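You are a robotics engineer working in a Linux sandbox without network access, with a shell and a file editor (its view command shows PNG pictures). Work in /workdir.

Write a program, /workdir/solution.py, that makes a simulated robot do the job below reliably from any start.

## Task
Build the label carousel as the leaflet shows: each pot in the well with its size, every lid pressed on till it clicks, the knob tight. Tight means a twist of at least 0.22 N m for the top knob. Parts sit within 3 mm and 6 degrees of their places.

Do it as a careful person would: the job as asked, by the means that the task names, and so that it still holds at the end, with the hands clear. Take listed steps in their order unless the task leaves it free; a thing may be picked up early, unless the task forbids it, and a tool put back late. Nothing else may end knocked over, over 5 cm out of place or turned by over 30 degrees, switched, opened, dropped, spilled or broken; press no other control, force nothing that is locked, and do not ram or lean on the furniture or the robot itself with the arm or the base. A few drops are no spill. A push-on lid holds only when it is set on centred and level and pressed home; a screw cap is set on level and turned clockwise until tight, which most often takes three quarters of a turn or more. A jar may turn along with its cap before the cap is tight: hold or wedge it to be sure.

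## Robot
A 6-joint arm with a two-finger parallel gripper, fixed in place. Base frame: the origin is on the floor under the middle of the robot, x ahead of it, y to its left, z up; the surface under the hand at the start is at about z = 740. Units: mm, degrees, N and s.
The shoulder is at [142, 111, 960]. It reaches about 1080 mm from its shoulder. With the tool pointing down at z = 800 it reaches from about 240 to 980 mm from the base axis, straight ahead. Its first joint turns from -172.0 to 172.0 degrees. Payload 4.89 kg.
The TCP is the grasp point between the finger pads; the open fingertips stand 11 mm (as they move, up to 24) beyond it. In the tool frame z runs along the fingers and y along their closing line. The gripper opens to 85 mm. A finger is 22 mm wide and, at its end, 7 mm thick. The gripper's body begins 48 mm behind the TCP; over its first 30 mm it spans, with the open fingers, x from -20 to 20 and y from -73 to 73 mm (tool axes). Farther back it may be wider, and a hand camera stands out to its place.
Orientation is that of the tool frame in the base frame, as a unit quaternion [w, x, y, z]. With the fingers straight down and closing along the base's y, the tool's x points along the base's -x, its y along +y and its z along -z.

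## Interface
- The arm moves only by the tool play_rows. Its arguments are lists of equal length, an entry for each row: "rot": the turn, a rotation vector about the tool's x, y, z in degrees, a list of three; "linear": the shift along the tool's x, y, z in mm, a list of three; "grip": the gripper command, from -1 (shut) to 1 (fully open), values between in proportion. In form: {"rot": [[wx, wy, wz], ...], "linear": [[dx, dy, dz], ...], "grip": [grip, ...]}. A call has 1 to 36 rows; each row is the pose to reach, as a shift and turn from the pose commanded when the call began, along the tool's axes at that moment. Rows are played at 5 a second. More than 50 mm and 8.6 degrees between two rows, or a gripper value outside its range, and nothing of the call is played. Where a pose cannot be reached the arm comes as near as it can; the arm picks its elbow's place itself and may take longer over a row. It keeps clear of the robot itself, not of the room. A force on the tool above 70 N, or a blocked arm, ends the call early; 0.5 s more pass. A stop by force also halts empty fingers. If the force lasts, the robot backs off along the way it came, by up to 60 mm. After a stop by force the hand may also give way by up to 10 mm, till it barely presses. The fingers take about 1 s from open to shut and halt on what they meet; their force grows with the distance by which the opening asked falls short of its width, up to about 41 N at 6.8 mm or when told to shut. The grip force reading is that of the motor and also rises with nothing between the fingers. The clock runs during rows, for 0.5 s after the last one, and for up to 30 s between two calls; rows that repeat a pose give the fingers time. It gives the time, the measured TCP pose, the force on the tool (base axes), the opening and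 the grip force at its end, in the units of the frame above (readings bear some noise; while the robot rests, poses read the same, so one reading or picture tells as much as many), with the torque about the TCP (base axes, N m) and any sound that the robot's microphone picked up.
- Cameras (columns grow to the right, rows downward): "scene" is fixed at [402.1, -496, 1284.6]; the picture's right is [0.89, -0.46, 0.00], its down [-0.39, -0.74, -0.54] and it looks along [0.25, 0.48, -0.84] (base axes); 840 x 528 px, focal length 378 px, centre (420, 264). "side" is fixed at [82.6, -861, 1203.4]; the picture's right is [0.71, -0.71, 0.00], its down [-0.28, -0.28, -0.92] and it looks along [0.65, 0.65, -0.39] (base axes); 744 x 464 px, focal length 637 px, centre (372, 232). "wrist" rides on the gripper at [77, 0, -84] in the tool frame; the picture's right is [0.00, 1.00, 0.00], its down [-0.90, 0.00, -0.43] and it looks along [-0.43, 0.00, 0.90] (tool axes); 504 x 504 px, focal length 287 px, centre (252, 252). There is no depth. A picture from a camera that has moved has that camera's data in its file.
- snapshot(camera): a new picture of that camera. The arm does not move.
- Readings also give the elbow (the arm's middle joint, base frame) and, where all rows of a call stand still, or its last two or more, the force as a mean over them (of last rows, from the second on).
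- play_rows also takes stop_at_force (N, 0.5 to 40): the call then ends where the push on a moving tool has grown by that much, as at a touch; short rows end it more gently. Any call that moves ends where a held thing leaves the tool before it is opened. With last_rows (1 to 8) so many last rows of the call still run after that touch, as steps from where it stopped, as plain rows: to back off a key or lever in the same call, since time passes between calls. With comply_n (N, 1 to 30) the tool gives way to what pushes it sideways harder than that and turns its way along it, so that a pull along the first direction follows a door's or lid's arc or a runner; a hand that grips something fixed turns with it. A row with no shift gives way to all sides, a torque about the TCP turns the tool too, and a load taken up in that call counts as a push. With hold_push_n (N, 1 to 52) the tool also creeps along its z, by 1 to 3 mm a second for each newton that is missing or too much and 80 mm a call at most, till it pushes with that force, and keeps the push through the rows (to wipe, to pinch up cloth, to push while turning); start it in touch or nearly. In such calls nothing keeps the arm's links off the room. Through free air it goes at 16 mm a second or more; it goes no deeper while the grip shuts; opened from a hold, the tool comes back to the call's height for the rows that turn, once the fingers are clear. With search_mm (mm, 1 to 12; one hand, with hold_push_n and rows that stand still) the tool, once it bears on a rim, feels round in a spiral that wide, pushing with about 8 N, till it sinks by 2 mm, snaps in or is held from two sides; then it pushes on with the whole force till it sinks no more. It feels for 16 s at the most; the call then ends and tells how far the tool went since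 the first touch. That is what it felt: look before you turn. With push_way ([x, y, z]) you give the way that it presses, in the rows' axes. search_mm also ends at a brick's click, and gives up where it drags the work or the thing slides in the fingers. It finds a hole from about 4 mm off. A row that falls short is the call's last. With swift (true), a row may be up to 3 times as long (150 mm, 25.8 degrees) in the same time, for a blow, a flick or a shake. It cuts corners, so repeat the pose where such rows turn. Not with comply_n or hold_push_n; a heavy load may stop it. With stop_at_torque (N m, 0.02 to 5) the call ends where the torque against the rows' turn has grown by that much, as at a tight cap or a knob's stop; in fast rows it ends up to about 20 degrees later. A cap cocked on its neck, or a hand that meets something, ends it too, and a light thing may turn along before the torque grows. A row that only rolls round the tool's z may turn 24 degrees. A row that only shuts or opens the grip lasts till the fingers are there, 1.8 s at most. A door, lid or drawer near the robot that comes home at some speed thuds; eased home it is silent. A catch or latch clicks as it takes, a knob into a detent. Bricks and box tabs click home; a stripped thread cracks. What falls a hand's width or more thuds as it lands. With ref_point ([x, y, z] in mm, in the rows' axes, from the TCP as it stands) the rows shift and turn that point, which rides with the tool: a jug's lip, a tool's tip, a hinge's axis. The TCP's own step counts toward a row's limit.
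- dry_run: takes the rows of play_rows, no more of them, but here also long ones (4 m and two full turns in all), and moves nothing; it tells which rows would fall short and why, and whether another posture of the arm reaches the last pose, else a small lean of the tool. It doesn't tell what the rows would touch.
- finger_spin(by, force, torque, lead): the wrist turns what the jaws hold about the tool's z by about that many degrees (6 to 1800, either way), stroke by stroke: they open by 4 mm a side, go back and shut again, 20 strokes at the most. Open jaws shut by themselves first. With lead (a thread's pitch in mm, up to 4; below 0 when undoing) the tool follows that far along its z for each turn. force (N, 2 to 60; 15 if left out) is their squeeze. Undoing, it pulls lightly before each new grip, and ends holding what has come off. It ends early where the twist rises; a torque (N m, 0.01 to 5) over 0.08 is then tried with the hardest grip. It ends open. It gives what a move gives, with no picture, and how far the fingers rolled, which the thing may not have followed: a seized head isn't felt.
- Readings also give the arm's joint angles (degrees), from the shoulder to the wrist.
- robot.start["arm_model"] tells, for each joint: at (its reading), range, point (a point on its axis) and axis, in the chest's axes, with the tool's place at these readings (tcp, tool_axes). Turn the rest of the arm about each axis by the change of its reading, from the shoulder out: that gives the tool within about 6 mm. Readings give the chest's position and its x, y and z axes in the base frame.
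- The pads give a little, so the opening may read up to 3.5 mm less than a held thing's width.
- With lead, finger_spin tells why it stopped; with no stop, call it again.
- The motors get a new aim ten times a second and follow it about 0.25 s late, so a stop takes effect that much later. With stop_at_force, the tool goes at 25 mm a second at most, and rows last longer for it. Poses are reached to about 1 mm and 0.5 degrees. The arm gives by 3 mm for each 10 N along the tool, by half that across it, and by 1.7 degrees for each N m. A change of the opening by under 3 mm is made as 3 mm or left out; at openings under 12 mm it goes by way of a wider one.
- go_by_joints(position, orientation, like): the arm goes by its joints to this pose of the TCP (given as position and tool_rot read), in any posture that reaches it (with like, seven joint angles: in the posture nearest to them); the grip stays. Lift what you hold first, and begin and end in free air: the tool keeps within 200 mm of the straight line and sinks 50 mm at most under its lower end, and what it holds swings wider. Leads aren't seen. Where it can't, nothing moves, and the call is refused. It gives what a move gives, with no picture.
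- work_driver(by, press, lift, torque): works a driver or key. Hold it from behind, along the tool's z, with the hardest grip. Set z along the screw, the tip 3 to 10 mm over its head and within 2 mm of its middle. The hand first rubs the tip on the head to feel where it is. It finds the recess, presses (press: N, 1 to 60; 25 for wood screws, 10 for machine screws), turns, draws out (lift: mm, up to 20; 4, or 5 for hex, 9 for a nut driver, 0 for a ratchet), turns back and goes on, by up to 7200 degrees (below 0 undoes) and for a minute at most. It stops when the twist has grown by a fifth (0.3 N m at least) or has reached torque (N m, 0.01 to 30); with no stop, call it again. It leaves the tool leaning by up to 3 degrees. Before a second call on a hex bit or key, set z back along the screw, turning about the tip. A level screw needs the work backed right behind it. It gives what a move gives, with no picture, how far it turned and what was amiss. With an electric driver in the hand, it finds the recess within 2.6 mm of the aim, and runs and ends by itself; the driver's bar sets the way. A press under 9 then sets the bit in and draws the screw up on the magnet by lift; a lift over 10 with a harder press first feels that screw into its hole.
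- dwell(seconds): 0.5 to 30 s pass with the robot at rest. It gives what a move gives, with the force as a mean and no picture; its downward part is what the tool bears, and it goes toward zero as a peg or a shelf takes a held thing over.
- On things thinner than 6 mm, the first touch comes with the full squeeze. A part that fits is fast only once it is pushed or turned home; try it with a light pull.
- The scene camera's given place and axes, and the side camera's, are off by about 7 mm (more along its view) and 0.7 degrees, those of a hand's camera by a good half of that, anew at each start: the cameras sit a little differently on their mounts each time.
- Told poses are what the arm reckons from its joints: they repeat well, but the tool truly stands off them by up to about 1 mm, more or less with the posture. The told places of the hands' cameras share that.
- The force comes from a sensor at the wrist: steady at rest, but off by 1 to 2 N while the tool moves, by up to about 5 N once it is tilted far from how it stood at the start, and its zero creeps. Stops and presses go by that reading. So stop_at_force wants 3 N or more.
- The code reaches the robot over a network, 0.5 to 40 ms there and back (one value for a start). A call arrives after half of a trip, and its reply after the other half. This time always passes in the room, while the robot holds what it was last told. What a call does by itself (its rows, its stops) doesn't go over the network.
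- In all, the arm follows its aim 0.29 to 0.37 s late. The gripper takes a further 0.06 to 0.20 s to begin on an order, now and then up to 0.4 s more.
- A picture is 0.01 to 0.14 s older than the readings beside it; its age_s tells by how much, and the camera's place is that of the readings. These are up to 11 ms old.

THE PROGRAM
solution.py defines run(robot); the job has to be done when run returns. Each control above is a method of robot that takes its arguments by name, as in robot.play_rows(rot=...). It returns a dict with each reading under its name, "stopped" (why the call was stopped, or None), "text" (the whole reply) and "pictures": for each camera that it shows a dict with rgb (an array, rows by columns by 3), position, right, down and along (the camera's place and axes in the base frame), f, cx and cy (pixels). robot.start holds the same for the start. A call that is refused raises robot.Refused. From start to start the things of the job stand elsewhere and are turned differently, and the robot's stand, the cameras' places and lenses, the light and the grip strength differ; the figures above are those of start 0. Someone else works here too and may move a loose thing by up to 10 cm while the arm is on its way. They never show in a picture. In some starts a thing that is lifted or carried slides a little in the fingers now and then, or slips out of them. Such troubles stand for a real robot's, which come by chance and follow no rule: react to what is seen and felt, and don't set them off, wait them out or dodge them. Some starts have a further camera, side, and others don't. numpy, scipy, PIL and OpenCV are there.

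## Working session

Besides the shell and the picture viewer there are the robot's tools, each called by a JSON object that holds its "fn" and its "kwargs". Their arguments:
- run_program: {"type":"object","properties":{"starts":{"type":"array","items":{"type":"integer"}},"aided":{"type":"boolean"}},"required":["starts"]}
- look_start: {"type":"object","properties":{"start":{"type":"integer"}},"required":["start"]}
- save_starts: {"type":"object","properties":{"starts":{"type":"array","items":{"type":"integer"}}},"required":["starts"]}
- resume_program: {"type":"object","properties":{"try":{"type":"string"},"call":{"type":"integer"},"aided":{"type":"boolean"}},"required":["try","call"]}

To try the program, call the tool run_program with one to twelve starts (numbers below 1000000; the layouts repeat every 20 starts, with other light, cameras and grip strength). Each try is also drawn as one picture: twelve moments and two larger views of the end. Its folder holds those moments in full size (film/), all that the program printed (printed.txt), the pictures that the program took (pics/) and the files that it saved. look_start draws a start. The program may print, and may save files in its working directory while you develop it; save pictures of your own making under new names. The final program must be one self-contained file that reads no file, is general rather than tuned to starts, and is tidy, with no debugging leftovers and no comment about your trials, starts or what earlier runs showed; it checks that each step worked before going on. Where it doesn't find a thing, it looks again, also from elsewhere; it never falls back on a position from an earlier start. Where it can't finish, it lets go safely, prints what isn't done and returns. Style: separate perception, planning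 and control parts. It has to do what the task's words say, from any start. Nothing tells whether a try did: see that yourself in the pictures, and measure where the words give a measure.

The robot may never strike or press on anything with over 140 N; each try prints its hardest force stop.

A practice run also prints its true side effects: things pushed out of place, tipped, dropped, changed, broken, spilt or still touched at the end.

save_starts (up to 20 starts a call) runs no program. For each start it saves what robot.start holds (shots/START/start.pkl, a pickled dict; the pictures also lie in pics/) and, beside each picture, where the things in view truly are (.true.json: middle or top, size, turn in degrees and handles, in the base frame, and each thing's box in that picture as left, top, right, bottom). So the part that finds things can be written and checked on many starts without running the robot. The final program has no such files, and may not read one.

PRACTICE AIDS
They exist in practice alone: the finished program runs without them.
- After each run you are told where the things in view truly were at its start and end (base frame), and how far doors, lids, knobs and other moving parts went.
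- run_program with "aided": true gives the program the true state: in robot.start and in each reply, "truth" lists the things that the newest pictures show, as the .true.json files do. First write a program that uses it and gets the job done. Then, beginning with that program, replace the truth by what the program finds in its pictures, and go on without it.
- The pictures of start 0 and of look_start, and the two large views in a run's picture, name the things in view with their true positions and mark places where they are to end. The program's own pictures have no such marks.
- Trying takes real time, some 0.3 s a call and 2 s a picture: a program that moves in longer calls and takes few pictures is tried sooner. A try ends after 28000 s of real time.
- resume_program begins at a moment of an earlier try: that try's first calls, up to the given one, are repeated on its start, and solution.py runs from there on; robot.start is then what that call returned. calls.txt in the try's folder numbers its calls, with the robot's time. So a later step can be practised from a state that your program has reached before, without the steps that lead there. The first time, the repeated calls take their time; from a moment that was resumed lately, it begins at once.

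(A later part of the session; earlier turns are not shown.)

{"fn": "run_program", "kwargs": {"starts": [21,23,25,26,27,28]}}

```text
start 21: the program ran to its end; ended at 795 s after 412 calls; force stops 1, the hardest at 70 N; side effects: none; picture: runs/018_start21/film.png
truly, at the start (base frame, mm): carousel foot middle [545.0, -331.0, 804.0], turned -95.0 degrees; upper tier middle [762.0, -334.0, 762.0], turned -86.0 degrees; label pot middle [605.0, -85.0, 762.0], turned -109.0 degrees; label pot middle [525.0, -167.0, 762.0], turned -75.0 degrees; label pot middle [685.0, -3.0, 762.0], turned -90.0 degrees; label pot middle [525.0, -3.0, 762.0], turned -108.0 degrees; label pot middle [685.0, -85.0, 762.0], turned -94.0 degrees; label pot middle [525.0, -85.0, 762.0], turned -75.0 degrees; label pot middle [605.0, -167.0, 762.0], turned -106.0 degrees; label pot middle [605.0, -3.0, 762.0], turned -67.0 degrees; collar middle [525.0, -493.0, 748.0], turned -90.0 degrees; pot lid middle [525.0, -575.0, 749.0], turned 180.0 degrees; pot lid middle [525.0, -657.0, 749.0], turned 180.0 degrees; pot lid middle [605.0, -493.0, 749.0], turned 180.0 degrees; pot lid middle [605.0, -575.0, 749.0], turned 180.0 degrees; pot lid middle [605.0, -657.0, 749.0], turned 180.0 degrees
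truly, at the end (base frame, mm): carousel foot middle [545.0, -331.0, 804.0], turned -95.0 degrees; upper tier middle [762.0, -334.0, 762.0], turned -86.0 degrees; label pot middle [509.0, -288.0, 772.0], turned -108.0 degrees; label pot middle [503.0, -367.0, 772.0], turned -75.0 degrees; label pot middle [580.0, -375.0, 772.0], turned -88.0 degrees; label pot middle [589.0, -295.0, 772.0], turned -113.0 degrees; label pot middle [685.0, -85.0, 762.0], turned -94.0 degrees; label pot middle [525.0, -85.0, 762.0], turned -75.0 degrees; label pot middle [605.0, -167.0, 762.0], turned -106.0 degrees; label pot middle [605.0, -3.0, 762.0], turned -67.0 degrees; collar middle [525.0, -493.0, 748.0], turned -90.0 degrees; pot lid middle [503.0, -367.0, 788.0], turned -180.0 degrees; pot lid middle [525.0, -657.0, 749.0], turned -180.0 degrees; pot lid middle [580.0, -375.0, 788.0], turned -157.0 degrees; pot lid middle [589.0, -295.0, 788.0], turned 178.0 degrees; pot lid middle [605.0, -657.0, 749.0], turned -180.0 degrees
lid of the red pot: the move was stopped (test drop)
lid of the yellow pot: the move was stopped (test drop)
lid of the yellow pot: the lid could not be found
lid of the yellow pot: the lid could not be found
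lid of the yellow pot: the lid could not be found
lid of the yellow pot: the lid could not be found
lid of the yellow pot: the move was stopped (stopped in row 19: the force on the tool passed its limit at 70 N (the readings are from after the stop); the commanded pose is now the measured one)
lid of the yellow pot: the lid could not be found
Stopped: 7 attempts failed. Not done: lid of the yellow pot, upper tier, collar, knob, pink pot, purple pot, teal pot, orange pot, lid of the pink pot, lid of the purple pot, lid of the teal pot, lid of the orange pot.
clock 795.0 calls 412 cpu 181

start 23: the program ran to its end; ended at 1148 s after 664 calls; force stops 0; side effects: none; picture: runs/018_start23/film.png
truly, at the start (base frame, mm): carousel foot middle [613.0, -287.0, 804.0], turned -92.0 degrees; upper tier middle [820.0, -284.0, 762.0], turned -93.0 degrees; label pot middle [630.0, -30.0, 762.0], turned -114.0 degrees; label pot middle [543.0, -105.0, 762.0], turned -80.0 degrees; label pot middle [717.0, 44.0, 762.0], turned -95.0 degrees; label pot middle [557.0, 58.0, 762.0], turned -113.0 degrees; label pot middle [710.0, -37.0, 762.0], turned -99.0 degrees; label pot middle [550.0, -24.0, 762.0], turned -80.0 degrees; label pot middle [623.0, -112.0, 762.0], turned -111.0 degrees; label pot middle [637.0, 51.0, 762.0], turned -72.0 degrees; collar middle [591.0, -442.0, 748.0], turned -90.0 degrees; pot lid middle [592.0, -524.0, 749.0], turned -180.0 degrees; pot lid middle [592.0, -606.0, 749.0], turned -180.0 degrees; pot lid middle [671.0, -442.0, 749.0], turned -180.0 degrees; pot lid middle [672.0, -524.0, 749.0], turned -180.0 degrees; pot lid middle [672.0, -606.0, 749.0], turned -180.0 degrees
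truly, at the end (base frame, mm): carousel foot middle [614.0, -287.0, 804.0], turned -92.0 degrees; upper tier middle [614.0, -287.0, 828.0], turned -92.0 degrees; label pot middle [575.0, -247.0, 772.0], turned -113.0 degrees; label pot middle [574.0, -326.0, 772.0], turned -80.0 degrees; label pot middle [652.0, -329.0, 772.0], turned -100.0 degrees; label pot middle [654.0, -249.0, 772.0], turned -164.0 degrees; label pot middle [576.0, -248.0, 828.0], turned 143.0 degrees; label pot middle [574.0, -326.0, 828.0], turned -165.0 degrees; label pot middle [653.0, -329.0, 828.0], turned -35.0 degrees; label pot middle [655.0, -250.0, 828.0], turned -72.0 degrees; collar middle [613.0, -288.0, 854.0], turned -89.0 degrees; pot lid middle [652.0, -329.0, 788.0], turned -173.0 degrees; pot lid middle [575.0, -247.0, 788.0], turned -138.0 degrees; pot lid middle [574.0, -326.0, 788.0], turned -149.0 degrees; pot lid middle [654.0, -249.0, 788.0], turned -178.0 degrees; pot lid middle [574.0, -326.0, 844.0], turned 179.0 degrees
green pot: the move was stopped (test drop)
red pot: the move was stopped (test drop)
lid of the red pot: the move was stopped (test drop)
upper tier: the move was stopped (test drop)
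pink pot: the move was stopped (test drop)
purple pot: the move was stopped (test drop)
purple pot: the purple pot does not go in
orange pot: the move was stopped (test drop)
lid of the pink pot: the move was stopped (test drop)
lid of the purple pot: the lid did not click
lid of the purple pot: the lid did not click
lid of the purple pot: the lid did not click
lid of the purple pot: the lid did not click
lid of the purple pot: the lid did not click
lid of the purple pot: the lid did not click
lid of the purple pot: the lid did not click
Stopped: 7 attempts failed. Not done: lid of the purple pot, lid of the teal pot, lid of the orange pot.
clock 1148.2 calls 664 cpu 42

start 25: the program ran to its end; ended at 588 s after 252 calls; force stops 0; side effects: none; picture: runs/018_start25/film.png
truly, at the start (base frame, mm): carousel foot middle [375.0, 503.0, 804.0], turned -2.0 degrees; upper tier middle [382.0, 715.0, 762.0], turned 2.0 degrees; label pot middle [132.0, 534.0, 762.0], turned -22.0 degrees; label pot middle [209.0, 449.0, 762.0], turned 11.0 degrees; label pot middle [55.0, 619.0, 762.0], turned -4.0 degrees; label pot middle [45.0, 459.0, 762.0], turned -22.0 degrees; label pot middle [137.0, 614.0, 762.0], turned -8.0 degrees; label pot middle [127.0, 454.0, 762.0], turned 11.0 degrees; label pot middle [214.0, 529.0, 762.0], turned -19.0 degrees; label pot middle [50.0, 539.0, 762.0], turned 19.0 degrees; collar middle [550.0, 449.0, 748.0], turned 3.0 degrees; pot lid middle [632.0, 453.0, 749.0], turned -87.0 degrees; pot lid middle [714.0, 456.0, 749.0], turned -87.0 degrees; pot lid middle [546.0, 529.0, 749.0], turned -87.0 degrees; pot lid middle [628.0, 533.0, 749.0], turned -87.0 degrees; pot lid middle [710.0, 536.0, 749.0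], turned -87.0 degrees
truly, at the end (base frame, mm): carousel foot middle [375.0, 503.0, 804.0], turned -2.0 degrees; upper tier middle [382.0, 715.0, 762.0], turned 2.0 degrees; label pot middle [132.0, 534.0, 762.0], turned -22.0 degrees; label pot middle [445.0, 402.0, 763.0], turned 145.0 degrees; label pot middle [416.0, 542.0, 772.0], turned -4.0 degrees; label pot middle [45.0, 459.0, 762.0], turned -22.0 degrees; label pot middle [137.0, 614.0, 762.0], turned -8.0 degrees; label pot middle [127.0, 454.0, 762.0], turned 11.0 degrees; label pot middle [214.0, 529.0, 762.0], turned -19.0 degrees; label pot middle [50.0, 539.0, 762.0], turned 19.0 degrees; collar middle [550.0, 449.0, 748.0], turned 3.0 degrees; pot lid middle [632.0, 453.0, 749.0], turned -87.0 degrees; pot lid middle [714.0, 457.0, 749.0], turned -87.0 degrees; pot lid middle [546.0, 529.0, 749.0], turned -87.0 degrees; pot lid middle [628.0, 533.0, 749.0], turned -87.0 degrees; pot lid middle [710.0, 536.0, 749.0], turned -87.0 degrees
blue pot: the move was stopped (test drop)
green pot: the move was stopped (test drop)
green pot: the green pot could not be found
green pot: the green pot could not be found
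green pot: the green pot could not be found
green pot: the green pot could not be found
green pot: the green pot could not be found
green pot: the green pot could not be found
Stopped: 7 attempts failed. Not done: green pot, red pot, yellow pot, lid of the blue pot, lid of the green pot, lid of the red pot, lid of the yellow pot, upper tier, collar, knob, pink pot, purple pot, teal pot, orange pot, lid of the pink pot, lid of the purple pot, lid of the teal pot, lid of the orange pot.
clock 588.0 calls 252 cpu 236

start 26: the program ran to its end; ended at 976 s after 546 calls; force stops 0; side effects: none; picture: runs/018_start26/film.png
truly, at the start (base frame, mm): carousel foot middle [588.0, -389.0, 804.0], turned -86.0 degrees; upper tier middle [807.0, -370.0, 762.0], turned -88.0 degrees; label pot middle [655.0, -135.0, 762.0], turned -109.0 degrees; label pot middle [575.0, -217.0, 762.0], turned -75.0 degrees; label pot middle [735.0, -53.0, 762.0], turned -90.0 degrees; label pot middle [575.0, -53.0, 762.0], turned -108.0 degrees; label pot middle [735.0, -135.0, 762.0], turned -94.0 degrees; label pot middle [575.0, -135.0, 762.0], turned -75.0 degrees; label pot middle [655.0, -217.0, 762.0], turned -106.0 degrees; label pot middle [655.0, -53.0, 762.0], turned -67.0 degrees; collar middle [575.0, -543.0, 748.0], turned -90.0 degrees; pot lid middle [575.0, -625.0, 749.0], turned 180.0 degrees; pot lid middle [575.0, -707.0, 749.0], turned 180.0 degrees; pot lid middle [655.0, -543.0, 749.0], turned 180.0 degrees; pot lid middle [655.0, -625.0, 749.0], turned 180.0 degrees; pot lid middle [655.0, -707.0, 749.0], turned 180.0 degrees
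truly, at the end (base frame, mm): carousel foot middle [589.0, -390.0, 804.0], turned -86.0 degrees; upper tier middle [589.0, -390.0, 828.0], turned -86.0 degrees; label pot middle [547.0, -354.0, 772.0], turned -108.0 degrees; label pot middle [552.0, -433.0, 772.0], turned -75.0 degrees; label pot middle [631.0, -427.0, 772.0], turned -90.0 degrees; label pot middle [625.0, -348.0, 772.0], turned -108.0 degrees; label pot middle [546.0, -353.0, 828.0], turned -94.0 degrees; label pot middle [552.0, -432.0, 828.0], turned -75.0 degrees; label pot middle [631.0, -427.0, 828.0], turned 161.0 degrees; label pot middle [625.0, -348.0, 828.0], turned -68.0 degrees; collar middle [588.0, -389.0, 854.0], turned -91.0 degrees; pot lid middle [552.0, -433.0, 788.0], turned 178.0 degrees; pot lid middle [632.0, -427.0, 844.0], turned -176.0 degrees; pot lid middle [631.0, -427.0, 788.0], turned 158.0 degrees; pot lid middle [625.0, -348.0, 788.0], turned 179.0 degrees; pot lid middle [655.0, -707.0, 749.0], turned -180.0 degrees
red pot: the move was stopped (test drop)
lid of the green pot: the move was stopped (test drop)
lid of the red pot: the move was stopped (test drop)
lid of the yellow pot: the move was stopped (test drop)
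pink pot: the move was stopped (test drop)
lid of the pink pot: the lid did not click
lid of the pink pot: the lid did not click
lid of the pink pot: the lid did not click
lid of the pink pot: the lid did not click
lid of the pink pot: the lid did not click
lid of the pink pot: the lid did not click
lid of the pink pot: the lid did not click
Stopped: 7 attempts failed. Not done: lid of the pink pot, lid of the purple pot, lid of the teal pot, lid of the orange pot.
clock 976.5 calls 546 cpu 30

start 27: the program ran to its end; ended at 645 s after 269 calls; force stops 0; side effects: none; picture: runs/018_start27/film.png
truly, at the start (base frame, mm): carousel foot middle [335.0, 506.0, 804.0], turned 4.0 degrees; upper tier middle [334.0, 726.0, 762.0], turned -6.0 degrees; label pot middle [85.0, 555.0, 762.0], turned -19.0 degrees; label pot middle [167.0, 475.0, 762.0], turned 15.0 degrees; label pot middle [3.0, 635.0, 762.0], turned 0.0 degrees; label pot middle [3.0, 475.0, 762.0], turned -18.0 degrees; label pot middle [85.0, 635.0, 762.0], turned -4.0 degrees; label pot middle [85.0, 475.0, 762.0], turned 15.0 degrees; label pot middle [167.0, 555.0, 762.0], turned -16.0 degrees; label pot middle [3.0, 555.0, 762.0], turned 23.0 degrees; collar middle [493.0, 475.0, 748.0], turned 0.0 degrees; pot lid middle [575.0, 475.0, 749.0], turned -90.0 degrees; pot lid middle [657.0, 475.0, 749.0], turned -90.0 degrees; pot lid middle [493.0, 555.0, 749.0], turned -90.0 degrees; pot lid middle [575.0, 555.0, 749.0], turned -90.0 degrees; pot lid middle [657.0, 555.0, 749.0], turned -90.0 degrees
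truly, at the end (base frame, mm): carousel foot middle [335.0, 506.0, 804.0], turned 4.0 degrees; upper tier middle [334.0, 726.0, 762.0], turned -6.0 degrees; label pot middle [79.0, 582.0, 762.0], turned -5.0 degrees; label pot middle [378.0, 468.0, 772.0], turned 15.0 degrees; label pot middle [372.0, 549.0, 772.0], turned -31.0 degrees; label pot middle [188.0, 458.0, 767.0], turned 133.0 degrees; label pot middle [85.0, 635.0, 762.0], turned -4.0 degrees; label pot middle [85.0, 474.0, 762.0], turned 15.0 degrees; label pot middle [167.0, 555.0, 762.0], turned -16.0 degrees; label pot middle [3.0, 555.0, 762.0], turned 23.0 degrees; collar middle [493.0, 475.0, 748.0], turned 0.0 degrees; pot lid middle [575.0, 475.0, 749.0], turned -90.0 degrees; pot lid middle [657.0, 475.0, 749.0], turned -90.0 degrees; pot lid middle [493.0, 555.0, 749.0], turned -90.0 degrees; pot lid middle [575.0, 555.0, 749.0], turned -90.0 degrees; pot lid middle [657.0, 555.0, 749.0], turned -90.0 degrees
blue pot: the move was stopped (test drop)
red pot: the move was stopped (test drop)
red pot: the red pot could not be found
red pot: the red pot could not be found
red pot: the red pot could not be found
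red pot: the red pot could not be found
red pot: the red pot could not be found
red pot: the red pot could not be found
Stopped: 7 attempts failed. Not done: red pot, yellow pot, lid of the blue pot, lid of the green pot, lid of the red pot, lid of the yellow pot, upper tier, collar, knob, pink pot, purple pot, teal pot, orange pot, lid of the pink pot, lid of the purple pot, lid of the teal pot, lid of the orange pot.
clock 645.2 calls 269 cpu 250

start 28: the program ran to its end; ended at 957 s after 535 calls; force stops 0; side effects: none; picture: runs/018_start28/film.png
truly, at the start (base frame, mm): carousel foot middle [427.0, 539.0, 804.0], turned 2.0 degrees; upper tier middle [429.0, 751.0, 762.0], turned 4.0 degrees; label pot middle [185.0, 605.0, 762.0], turned -19.0 degrees; label pot middle [267.0, 525.0, 762.0], turned 15.0 degrees; label pot middle [103.0, 685.0, 762.0], turned 0.0 degrees; label pot middle [103.0, 525.0, 762.0], turned -18.0 degrees; label pot middle [185.0, 685.0, 762.0], turned -4.0 degrees; label pot middle [185.0, 525.0, 762.0], turned 15.0 degrees; label pot middle [267.0, 605.0, 762.0], turned -16.0 degrees; label pot middle [103.0, 605.0, 762.0], turned 23.0 degrees; collar middle [587.0, 527.0, 748.0], turned -4.0 degrees; pot lid middle [669.0, 521.0, 749.0], turned -94.0 degrees; pot lid middle [750.0, 516.0, 749.0], turned -94.0 degrees; pot lid middle [592.0, 607.0, 749.0], turned -94.0 degrees; pot lid middle [674.0, 601.0, 749.0], turned -94.0 degrees; pot lid middle [756.0, 596.0, 749.0], turned -94.0 degrees
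truly, at the end (base frame, mm): carousel foot middle [428.0, 540.0, 804.0], turned 1.0 degrees; upper tier middle [428.0, 540.0, 828.0], turned 1.0 degrees; label pot middle [390.0, 500.0, 772.0], turned -19.0 degrees; label pot middle [469.0, 502.0, 772.0], turned 14.0 degrees; label pot middle [468.0, 580.0, 772.0], turned -2.0 degrees; label pot middle [388.0, 578.0, 772.0], turned -19.0 degrees; label pot middle [390.0, 498.0, 828.0], turned -4.0 degrees; label pot middle [469.0, 502.0, 828.0], turned 15.0 degrees; label pot middle [468.0, 581.0, 828.0], turned 34.0 degrees; label pot middle [387.0, 579.0, 828.0], turned 23.0 degrees; collar middle [428.0, 539.0, 854.0], turned -1.0 degrees; pot lid middle [468.0, 580.0, 788.0], turned -95.0 degrees; pot lid middle [390.0, 500.0, 788.0], turned -126.0 degrees; pot lid middle [469.0, 502.0, 788.0], turned -125.0 degrees; pot lid middle [388.0, 578.0, 788.0], turned -94.0 degrees; pot lid middle [756.0, 596.0, 749.0], turned -94.0 degrees
blue pot: the move was stopped (test drop)
lid of the yellow pot: the move was stopped (test drop)
upper tier: the move was stopped (test drop)
pink pot: the move was stopped (test drop)
lid of the pink pot: the lid did not click
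lid of the pink pot: the lid did not click
lid of the pink pot: the lid did not click
lid of the pink pot: the lid did not click
lid of the pink pot: the lid did not click
lid of the pink pot: the lid did not click
lid of the pink pot: the lid did not click
Stopped: 7 attempts failed. Not done: lid of the pink pot, lid of the purple pot, lid of the teal pot, lid of the orange pot.
clock 957.4 calls 535 cpu 30
```

```bash
cd /workdir && ls && wc -l src/*.py && cat dev/build.sh && cat dev/sum.sh && dev/sum.sh 018 200 | head -150
```

```text
__pycache__
dev
pics
runs
shots
solution.py
src
start0
tmp
  132 src/a_head.py
  335 src/b_perception.py
  227 src/b_world.py
  165 src/c_planning.py
  115 src/d_control.py
  392 src/e_job.py
 1366 total
#!/bin/bash
# build.sh [final | extra python line]
cd /workdir
cat src/a_head.py <(echo) src/b_perception.py src/b_world.py src/c_planning.py src/d_control.py src/e_job.py > tmp/clean.py
if [ "$1" = final ]; then cp tmp/clean.py solution.py; else cat tmp/clean.py dev/trace.py > solution.py; [ -n "$1" ] && echo "$1" >> solution.py; fi
python -m py_compile solution.py && wc -l tmp/clean.py
#!/bin/bash
# sum.sh run-glob : the notable events of tries
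for d in /workdir/runs/$1*; do echo "#### $(basename $d)"; awk '/=====/{step=$0; sub(/.*===== /,"",step); next} /SLID|PRINT|REFUSED|Traceback|Error|NOT FOUND|search_mm|left the tool|close_on.*False|thud|crack|<find_plate>/{ print substr(step ": " $0,1,'${2:-200}') }' $d/log.txt | grep -v "^finding the foot.*find_plate"; grep -h "touch_top" $d/log.txt | awk '{printf "%s ", $(NF-1)}'; echo; tail -n 1 $d/printed.txt; done
#### 018_start21
finding the parts: [ 20   35.7] fit <find_plate> pics[20] [ 761.8 -334.2  740.8    3.7    0.     0. ] d[ 1.6 -1.3  1.  -1.3  0.   0. ] s0.89 (0.0s)
lid of the red pot: [145  219.7] PRINT DROPPED lid [598.3, -481.8, 840.1]
lid of the red pot: [145  219.7] PRINT lid of the red pot: the move was stopped (test drop)
lid of the yellow pot: [179  270.4] PRINT DROPPED lid [488.8, -395.0, 840.1]
lid of the yellow pot: [179  270.4] PRINT lid of the yellow pot: the move was stopped (test drop)
lid of the yellow pot: [204  320.8] search lid NOT FOUND wide (2.6s)
lid of the yellow pot: [210  334.9] search lid NOT FOUND wide (2.2s)
lid of the yellow pot: [220  356.6] search lid NOT FOUND wide (2.3s)
lid of the yellow pot: [226  370.3] search lid NOT FOUND wide (3.0s)
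lid of the yellow pot: [228  375.6] search lid NOT FOUND wide (2.8s)
lid of the yellow pot: [228  375.6] PRINT lid of the yellow pot: the lid could not be found
lid of the yellow pot: [232  384.8] search lid NOT FOUND wide (2.8s)
lid of the yellow pot: [238  400.2] search lid NOT FOUND wide (3.0s)
lid of the yellow pot: [240  406.1] search lid NOT FOUND wide (3.0s)
lid of the yellow pot: [246  419.5] search lid NOT FOUND wide (2.6s)
lid of the yellow pot: [248  425.7] search lid NOT FOUND wide (2.7s)
lid of the yellow pot: [262  455.1] search lid NOT FOUND wide (2.2s)
lid of the yellow pot: [264  459.2] search lid NOT FOUND wide (2.1s)
lid of the yellow pot: [266  463.8] search lid NOT FOUND wide (2.1s)
lid of the yellow pot: [268  468.1] search lid NOT FOUND wide (2.1s)
lid of the yellow pot: [268  468.1] PRINT lid of the yellow pot: the lid could not be found
lid of the yellow pot: [272  476.4] search lid NOT FOUND wide (1.8s)
lid of the yellow pot: [274  481.2] search lid NOT FOUND wide (2.4s)
lid of the yellow pot: [280  493.5] search lid NOT FOUND wide (2.4s)
lid of the yellow pot: [290  513.4] search lid NOT FOUND wide (2.1s)
lid of the yellow pot: [292  519.7] search lid NOT FOUND wide (2.7s)
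lid of the yellow pot: [304  544.7] search lid NOT FOUND wide (2.0s)
lid of the yellow pot: [310  558.9] search lid NOT FOUND wide (2.1s)
lid of the yellow pot: [313  567.5] search lid NOT FOUND wide (2.9s)
lid of the yellow pot: [313  567.5] PRINT lid of the yellow pot: the lid could not be found
lid of the yellow pot: [317  575.6] search lid NOT FOUND wide (2.8s)
lid of the yellow pot: [328  601.9] search lid NOT FOUND wide (2.4s)
lid of the yellow pot: [346  635.9] search lid NOT FOUND wide (2.7s)
lid of the yellow pot: [352  649.1] search lid NOT FOUND wide (2.1s)
lid of the yellow pot: [354  653.1] search lid NOT FOUND wide (1.9s)
lid of the yellow pot: [356  657.2] search lid NOT FOUND wide (2.0s)
lid of the yellow pot: [358  664.2] search lid NOT FOUND wide (2.5s)
lid of the yellow pot: [361  673.9] search lid NOT FOUND wide (1.9s)
lid of the yellow pot: [361  673.9] PRINT lid of the yellow pot: the lid could not be found
lid of the yellow pot: [365  683.0] search lid NOT FOUND wide (2.8s)
lid of the yellow pot: [368  693.6] PRINT lid of the yellow pot: the move was stopped (stopped in row 19: the force on the tool passed its limit at 70 N (the readings are from after the stop); the com
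lid of the yellow pot: [376  705.4] search lid NOT FOUND wide (2.5s)
lid of the yellow pot: [382  721.6] search lid NOT FOUND wide (2.5s)
lid of the yellow pot: [392  744.0] search lid NOT FOUND wide (2.3s)
lid of the yellow pot: [398  759.7] search lid NOT FOUND wide (1.9s)
lid of the yellow pot: [400  764.2] search lid NOT FOUND wide (2.1s)
lid of the yellow pot: [402  770.8] search lid NOT FOUND wide (2.5s)
lid of the yellow pot: [408  782.5] search lid NOT FOUND wide (2.6s)
lid of the yellow pot: [411  791.5] search lid NOT FOUND wide (2.0s)
lid of the yellow pot: [411  791.5] PRINT lid of the yellow pot: the lid could not be found
lid of the yellow pot: [411  791.5] PRINT Stopped: 7 attempts failed. Not done: lid of the yellow pot, upper tier, collar, knob, pink pot, purple pot, teal pot, orange pot, lid of the pink pot, lid of
0.9 1.1 1.0 
clock 795.0 calls 412 cpu 181
#### 018_start23
finding the parts: [ 18   27.3] fit <find_plate> pics[18] [ 819.7 -284.1  740.9   -3.     0.     0. ] d[2.2 0.3 0.1 2.  0.  0. ] s0.40 (0.0s)
finding the parts: [ 20   34.3] fit <find_plate> pics[20] [ 819.2 -284.4  741.8   -3.4    0.     0. ] d[-0.1 -1.7  1.   1.6  0.   0. ] s0.92 (0.0s)
green pot: [ 52   82.7] PRINT DROPPED green pot [556.8, -203.2, 834.6]
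green pot: [ 52   82.7] PRINT green pot: the move was stopped (test drop)
red pot: [ 82  127.8] PRINT DROPPED red pot [653.9, -248.9, 838.5]
red pot: [ 82  127.8] PRINT red pot: the move was stopped (test drop)
lid of the red pot: [176  269.4] PRINT DROPPED lid [671.4, -523.7, 841.1]
lid of the red pot: [176  269.4] PRINT lid of the red pot: the move was stopped (test drop)
upper tier: [234  352.0] PRINT DROPPED tier [820.1, -284.6, 875.0]
upper tier: [234  352.0] PRINT upper tier: the move was stopped (test drop)
upper tier: [245  370.9] check_hold SLID hold [ -2.1  -0.5 -46.1  -2.4   0.1   2.4] (0.0s)
pink pot: [304  616.9] PRINT DROPPED pink pot [673.0, -225.1, 880.0]
pink pot: [304  616.9] PRINT pink pot: the move was stopped (test drop)
purple pot: [336  667.5] PRINT DROPPED purple pot [535.1, -263.1, 868.1]
purple pot: [336  667.5] PRINT purple pot: the move was stopped (test drop)
purple pot: [346  683.3] search purple pot NOT FOUND wide (2.3s)
purple pot: [364  718.1]   play n5 {'hold_push_n': 8.0, 'search_mm': 3} [ 572.2 -323.5  852.7   44.4   -0.7   -0. ] F [-0.82, 0.13, 7.64] Tz -0.01 gap 46.0 19.6 the tool went since the first touch: [-
purple pot: [371  733.0]   play n5 {'hold_push_n': 8.0, 'search_mm': 3} [ 570.4 -325.1  853.1   44.     0.    -0.7] F [0.21, 0.87, 7.62] Tz 0.02 gap 46.0 19.7 the tool went since the first touch: [-2.
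purple pot: [372  734.1] PRINT purple pot: the purple pot does not go in
purple pot: [390  759.9] check_hold SLID hold [  0.3  -0.2 -39.4   0.   -0.1   0.5] (0.0s)
orange pot: [424  805.5] PRINT DROPPED orange pot [602.3, -204.5, 868.5]
orange pot: [424  805.5] PRINT orange pot: the move was stopped (test drop)
orange pot: [437  831.4] check_hold SLID hold [ -2.2  -0.2 -35.4   0.1  -0.4   1.6] (0.0s)
lid of the pink pot: [457  855.1] PRINT DROPPED lid [752.0, -440.8, 859.4]
lid of the pink pot: [457  855.1] PRINT lid of the pink pot: the move was stopped (test drop)
lid of the purple pot: [507  931.1] PRINT lid of the purple pot: the lid did not click
lid of the purple pot: [533  966.4] PRINT lid of the purple pot: the lid did not click
lid of the purple pot: [559 1002.2] PRINT lid of the purple pot: the lid did not click
lid of the purple pot: [585 1038.2] PRINT lid of the purple pot: the lid did not click
lid of the purple pot: [611 1074.2] PRINT lid of the purple pot: the lid did not click
lid of the purple pot: [637 1110.5] PRINT lid of the purple pot: the lid did not click
lid of the purple pot: [663 1146.5] PRINT lid of the purple pot: the lid did not click
lid of the purple pot: [663 1146.5] PRINT Stopped: 7 attempts failed. Not done: lid of the purple pot, lid of the teal pot, lid of the orange pot.
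0.9 0.8 0.8 0.9 -0.3 1.4 0.1 0.0 -0.1 0.1 -0.1 -0.1 0.1 
clock 1148.2 calls 664 cpu 42
#### 018_start25
finding the parts: [ 18   29.3] fit <find_plate> pics[18] [385.2 711.2 741.4  90.1   0.    0. ] d[2.1 1.8 1.6 0.1 0.  0. ] s0.35 (0.0s)
finding the parts: [ 20   36.3] fit <find_plate> pics[20] [382.9 714.3 740.9  92.2   0.    0. ] d[ 0.5 -1.8  1.1  2.2  0.   0. ] s0.91 (0.0s)
blue pot: [ 35   57.4] PRINT DROPPED blue pot [55.9, 618.9, 833.9]
blue pot: [ 35   57.4] PRINT blue pot: the move was stopped (test drop)
green pot: [ 65  101.0] PRINT DROPPED green pot [413.2, 462.3, 855.5]
green pot: [ 65  101.0] PRINT green pot: the move was stopped (test drop)
green pot: [ 69  108.9] search green pot NOT FOUND wide (2.4s)
green pot: [ 71  114.4] search green pot NOT FOUND wide (2.4s)
green pot: [ 73  121.0] search green pot NOT FOUND wide (2.5s)
green pot: [ 75  126.4] search green pot NOT FOUND wide (2.4s)
green pot: [ 77  131.8] search green pot NOT FOUND wide (2.3s)
green pot: [ 79  137.2] search green pot NOT FOUND wide (2.4s)
green pot: [ 81  142.0] search green pot NOT FOUND wide (2.0s)
green pot: [ 83  147.0] search green pot NOT FOUND wide (2.4s)
green pot: [ 85  151.9] search green pot NOT FOUND wide (1.9s)
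green pot: [ 87  158.1] search green pot NOT FOUND wide (2.4s)
green pot: [ 89  162.6] search green pot NOT FOUND wide (2.3s)
green pot: [ 91  167.3] search green pot NOT FOUND wide (2.6s)
green pot: [ 93  174.9] search green pot NOT FOUND wide (2.1s)
green pot: [ 96  183.2] search green pot NOT FOUND wide (2.5s)
green pot: [ 96  183.2] PRINT green pot: the green pot could not be found
green pot: [100  190.9] search green pot NOT FOUND wide (2.5s)
green pot: [102  196.4] search green pot NOT FOUND wide (2.4s)
green pot: [104  203.1] search green pot NOT FOUND wide (2.5s)
green pot: [106  208.4] search green pot NOT FOUND wide (2.6s)
green pot: [108  213.9] search green pot NOT FOUND wide (2.2s)
green pot: [110  219.2] search green pot NOT FOUND wide (2.3s)
green pot: [112  223.9] search green pot NOT FOUND wide (2.1s)
green pot: [114  229.1] search green pot NOT FOUND wide (2.6s)
green pot: [116  234.3] search green pot NOT FOUND wide (2.0s)
green pot: [118  240.5] search green pot NOT FOUND wide (2.4s)
green pot: [120  245.0] search green pot NOT FOUND wide (2.3s)
green pot: [122  249.8] search green pot NOT FOUND wide (2.9s)
green pot: [124  257.8] search green pot NOT FOUND wide (2.1s)
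green pot: [127  266.2] search green pot NOT FOUND wide (2.7s)
green pot: [127  266.2] PRINT green pot: the green pot could not be found
green pot: [131  274.2] search green pot NOT FOUND wide (2.4s)
green pot: [133  279.7] search green pot NOT FOUND wide (2.3s)
green pot: [135  286.3] search green pot NOT FOUND wide (2.3s)
green pot: [137  291.5] search green pot NOT FOUND wide (2.3s)
green pot: [139  296.6] search green pot NOT FOUND wide (2.1s)
green pot: [141  301.4] search green pot NOT FOUND wide (2.3s)
green pot: [143  306.0] search green pot NOT FOUND wide (2.0s)
green pot: [145  311.0] search green pot NOT FOUND wide (2.3s)
green pot: [147  315.7] search green pot NOT FOUND wide (2.0s)
green pot: [149  321.8] search green pot NOT FOUND wide (2.4s)
green pot: [151  326.3] search green pot NOT FOUND wide (2.4s)
green pot: [153  331.1] search green pot NOT FOUND wide (2.8s)
green pot: [155  339.0] search green pot NOT FOUND wide (2.1s)
green pot: [158  347.4] search green pot NOT FOUND wide (2.4s)
green pot: [158  347.4] PRINT green pot: the green pot could not be found
green pot: [162  355.0] search green pot NOT FOUND wide (2.3s)
green pot: [164  360.3] search green pot NOT FOUND wide (2.4s)
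green pot: [166  367.0] search green pot NOT FOUND wide (2.0s)
green pot: [168  371.8] search green pot NOT FOUND wide (2.2s)
green pot: [170  376.9] search green pot NOT FOUND wide (2.2s)
green pot: [172  382.0] search green pot NOT FOUND wide (2.3s)
green pot: [174  386.7] search green pot NOT FOUND wide (2.0s)
green pot: [176  391.7] search green pot NOT FOUND wide (2.4s)
```

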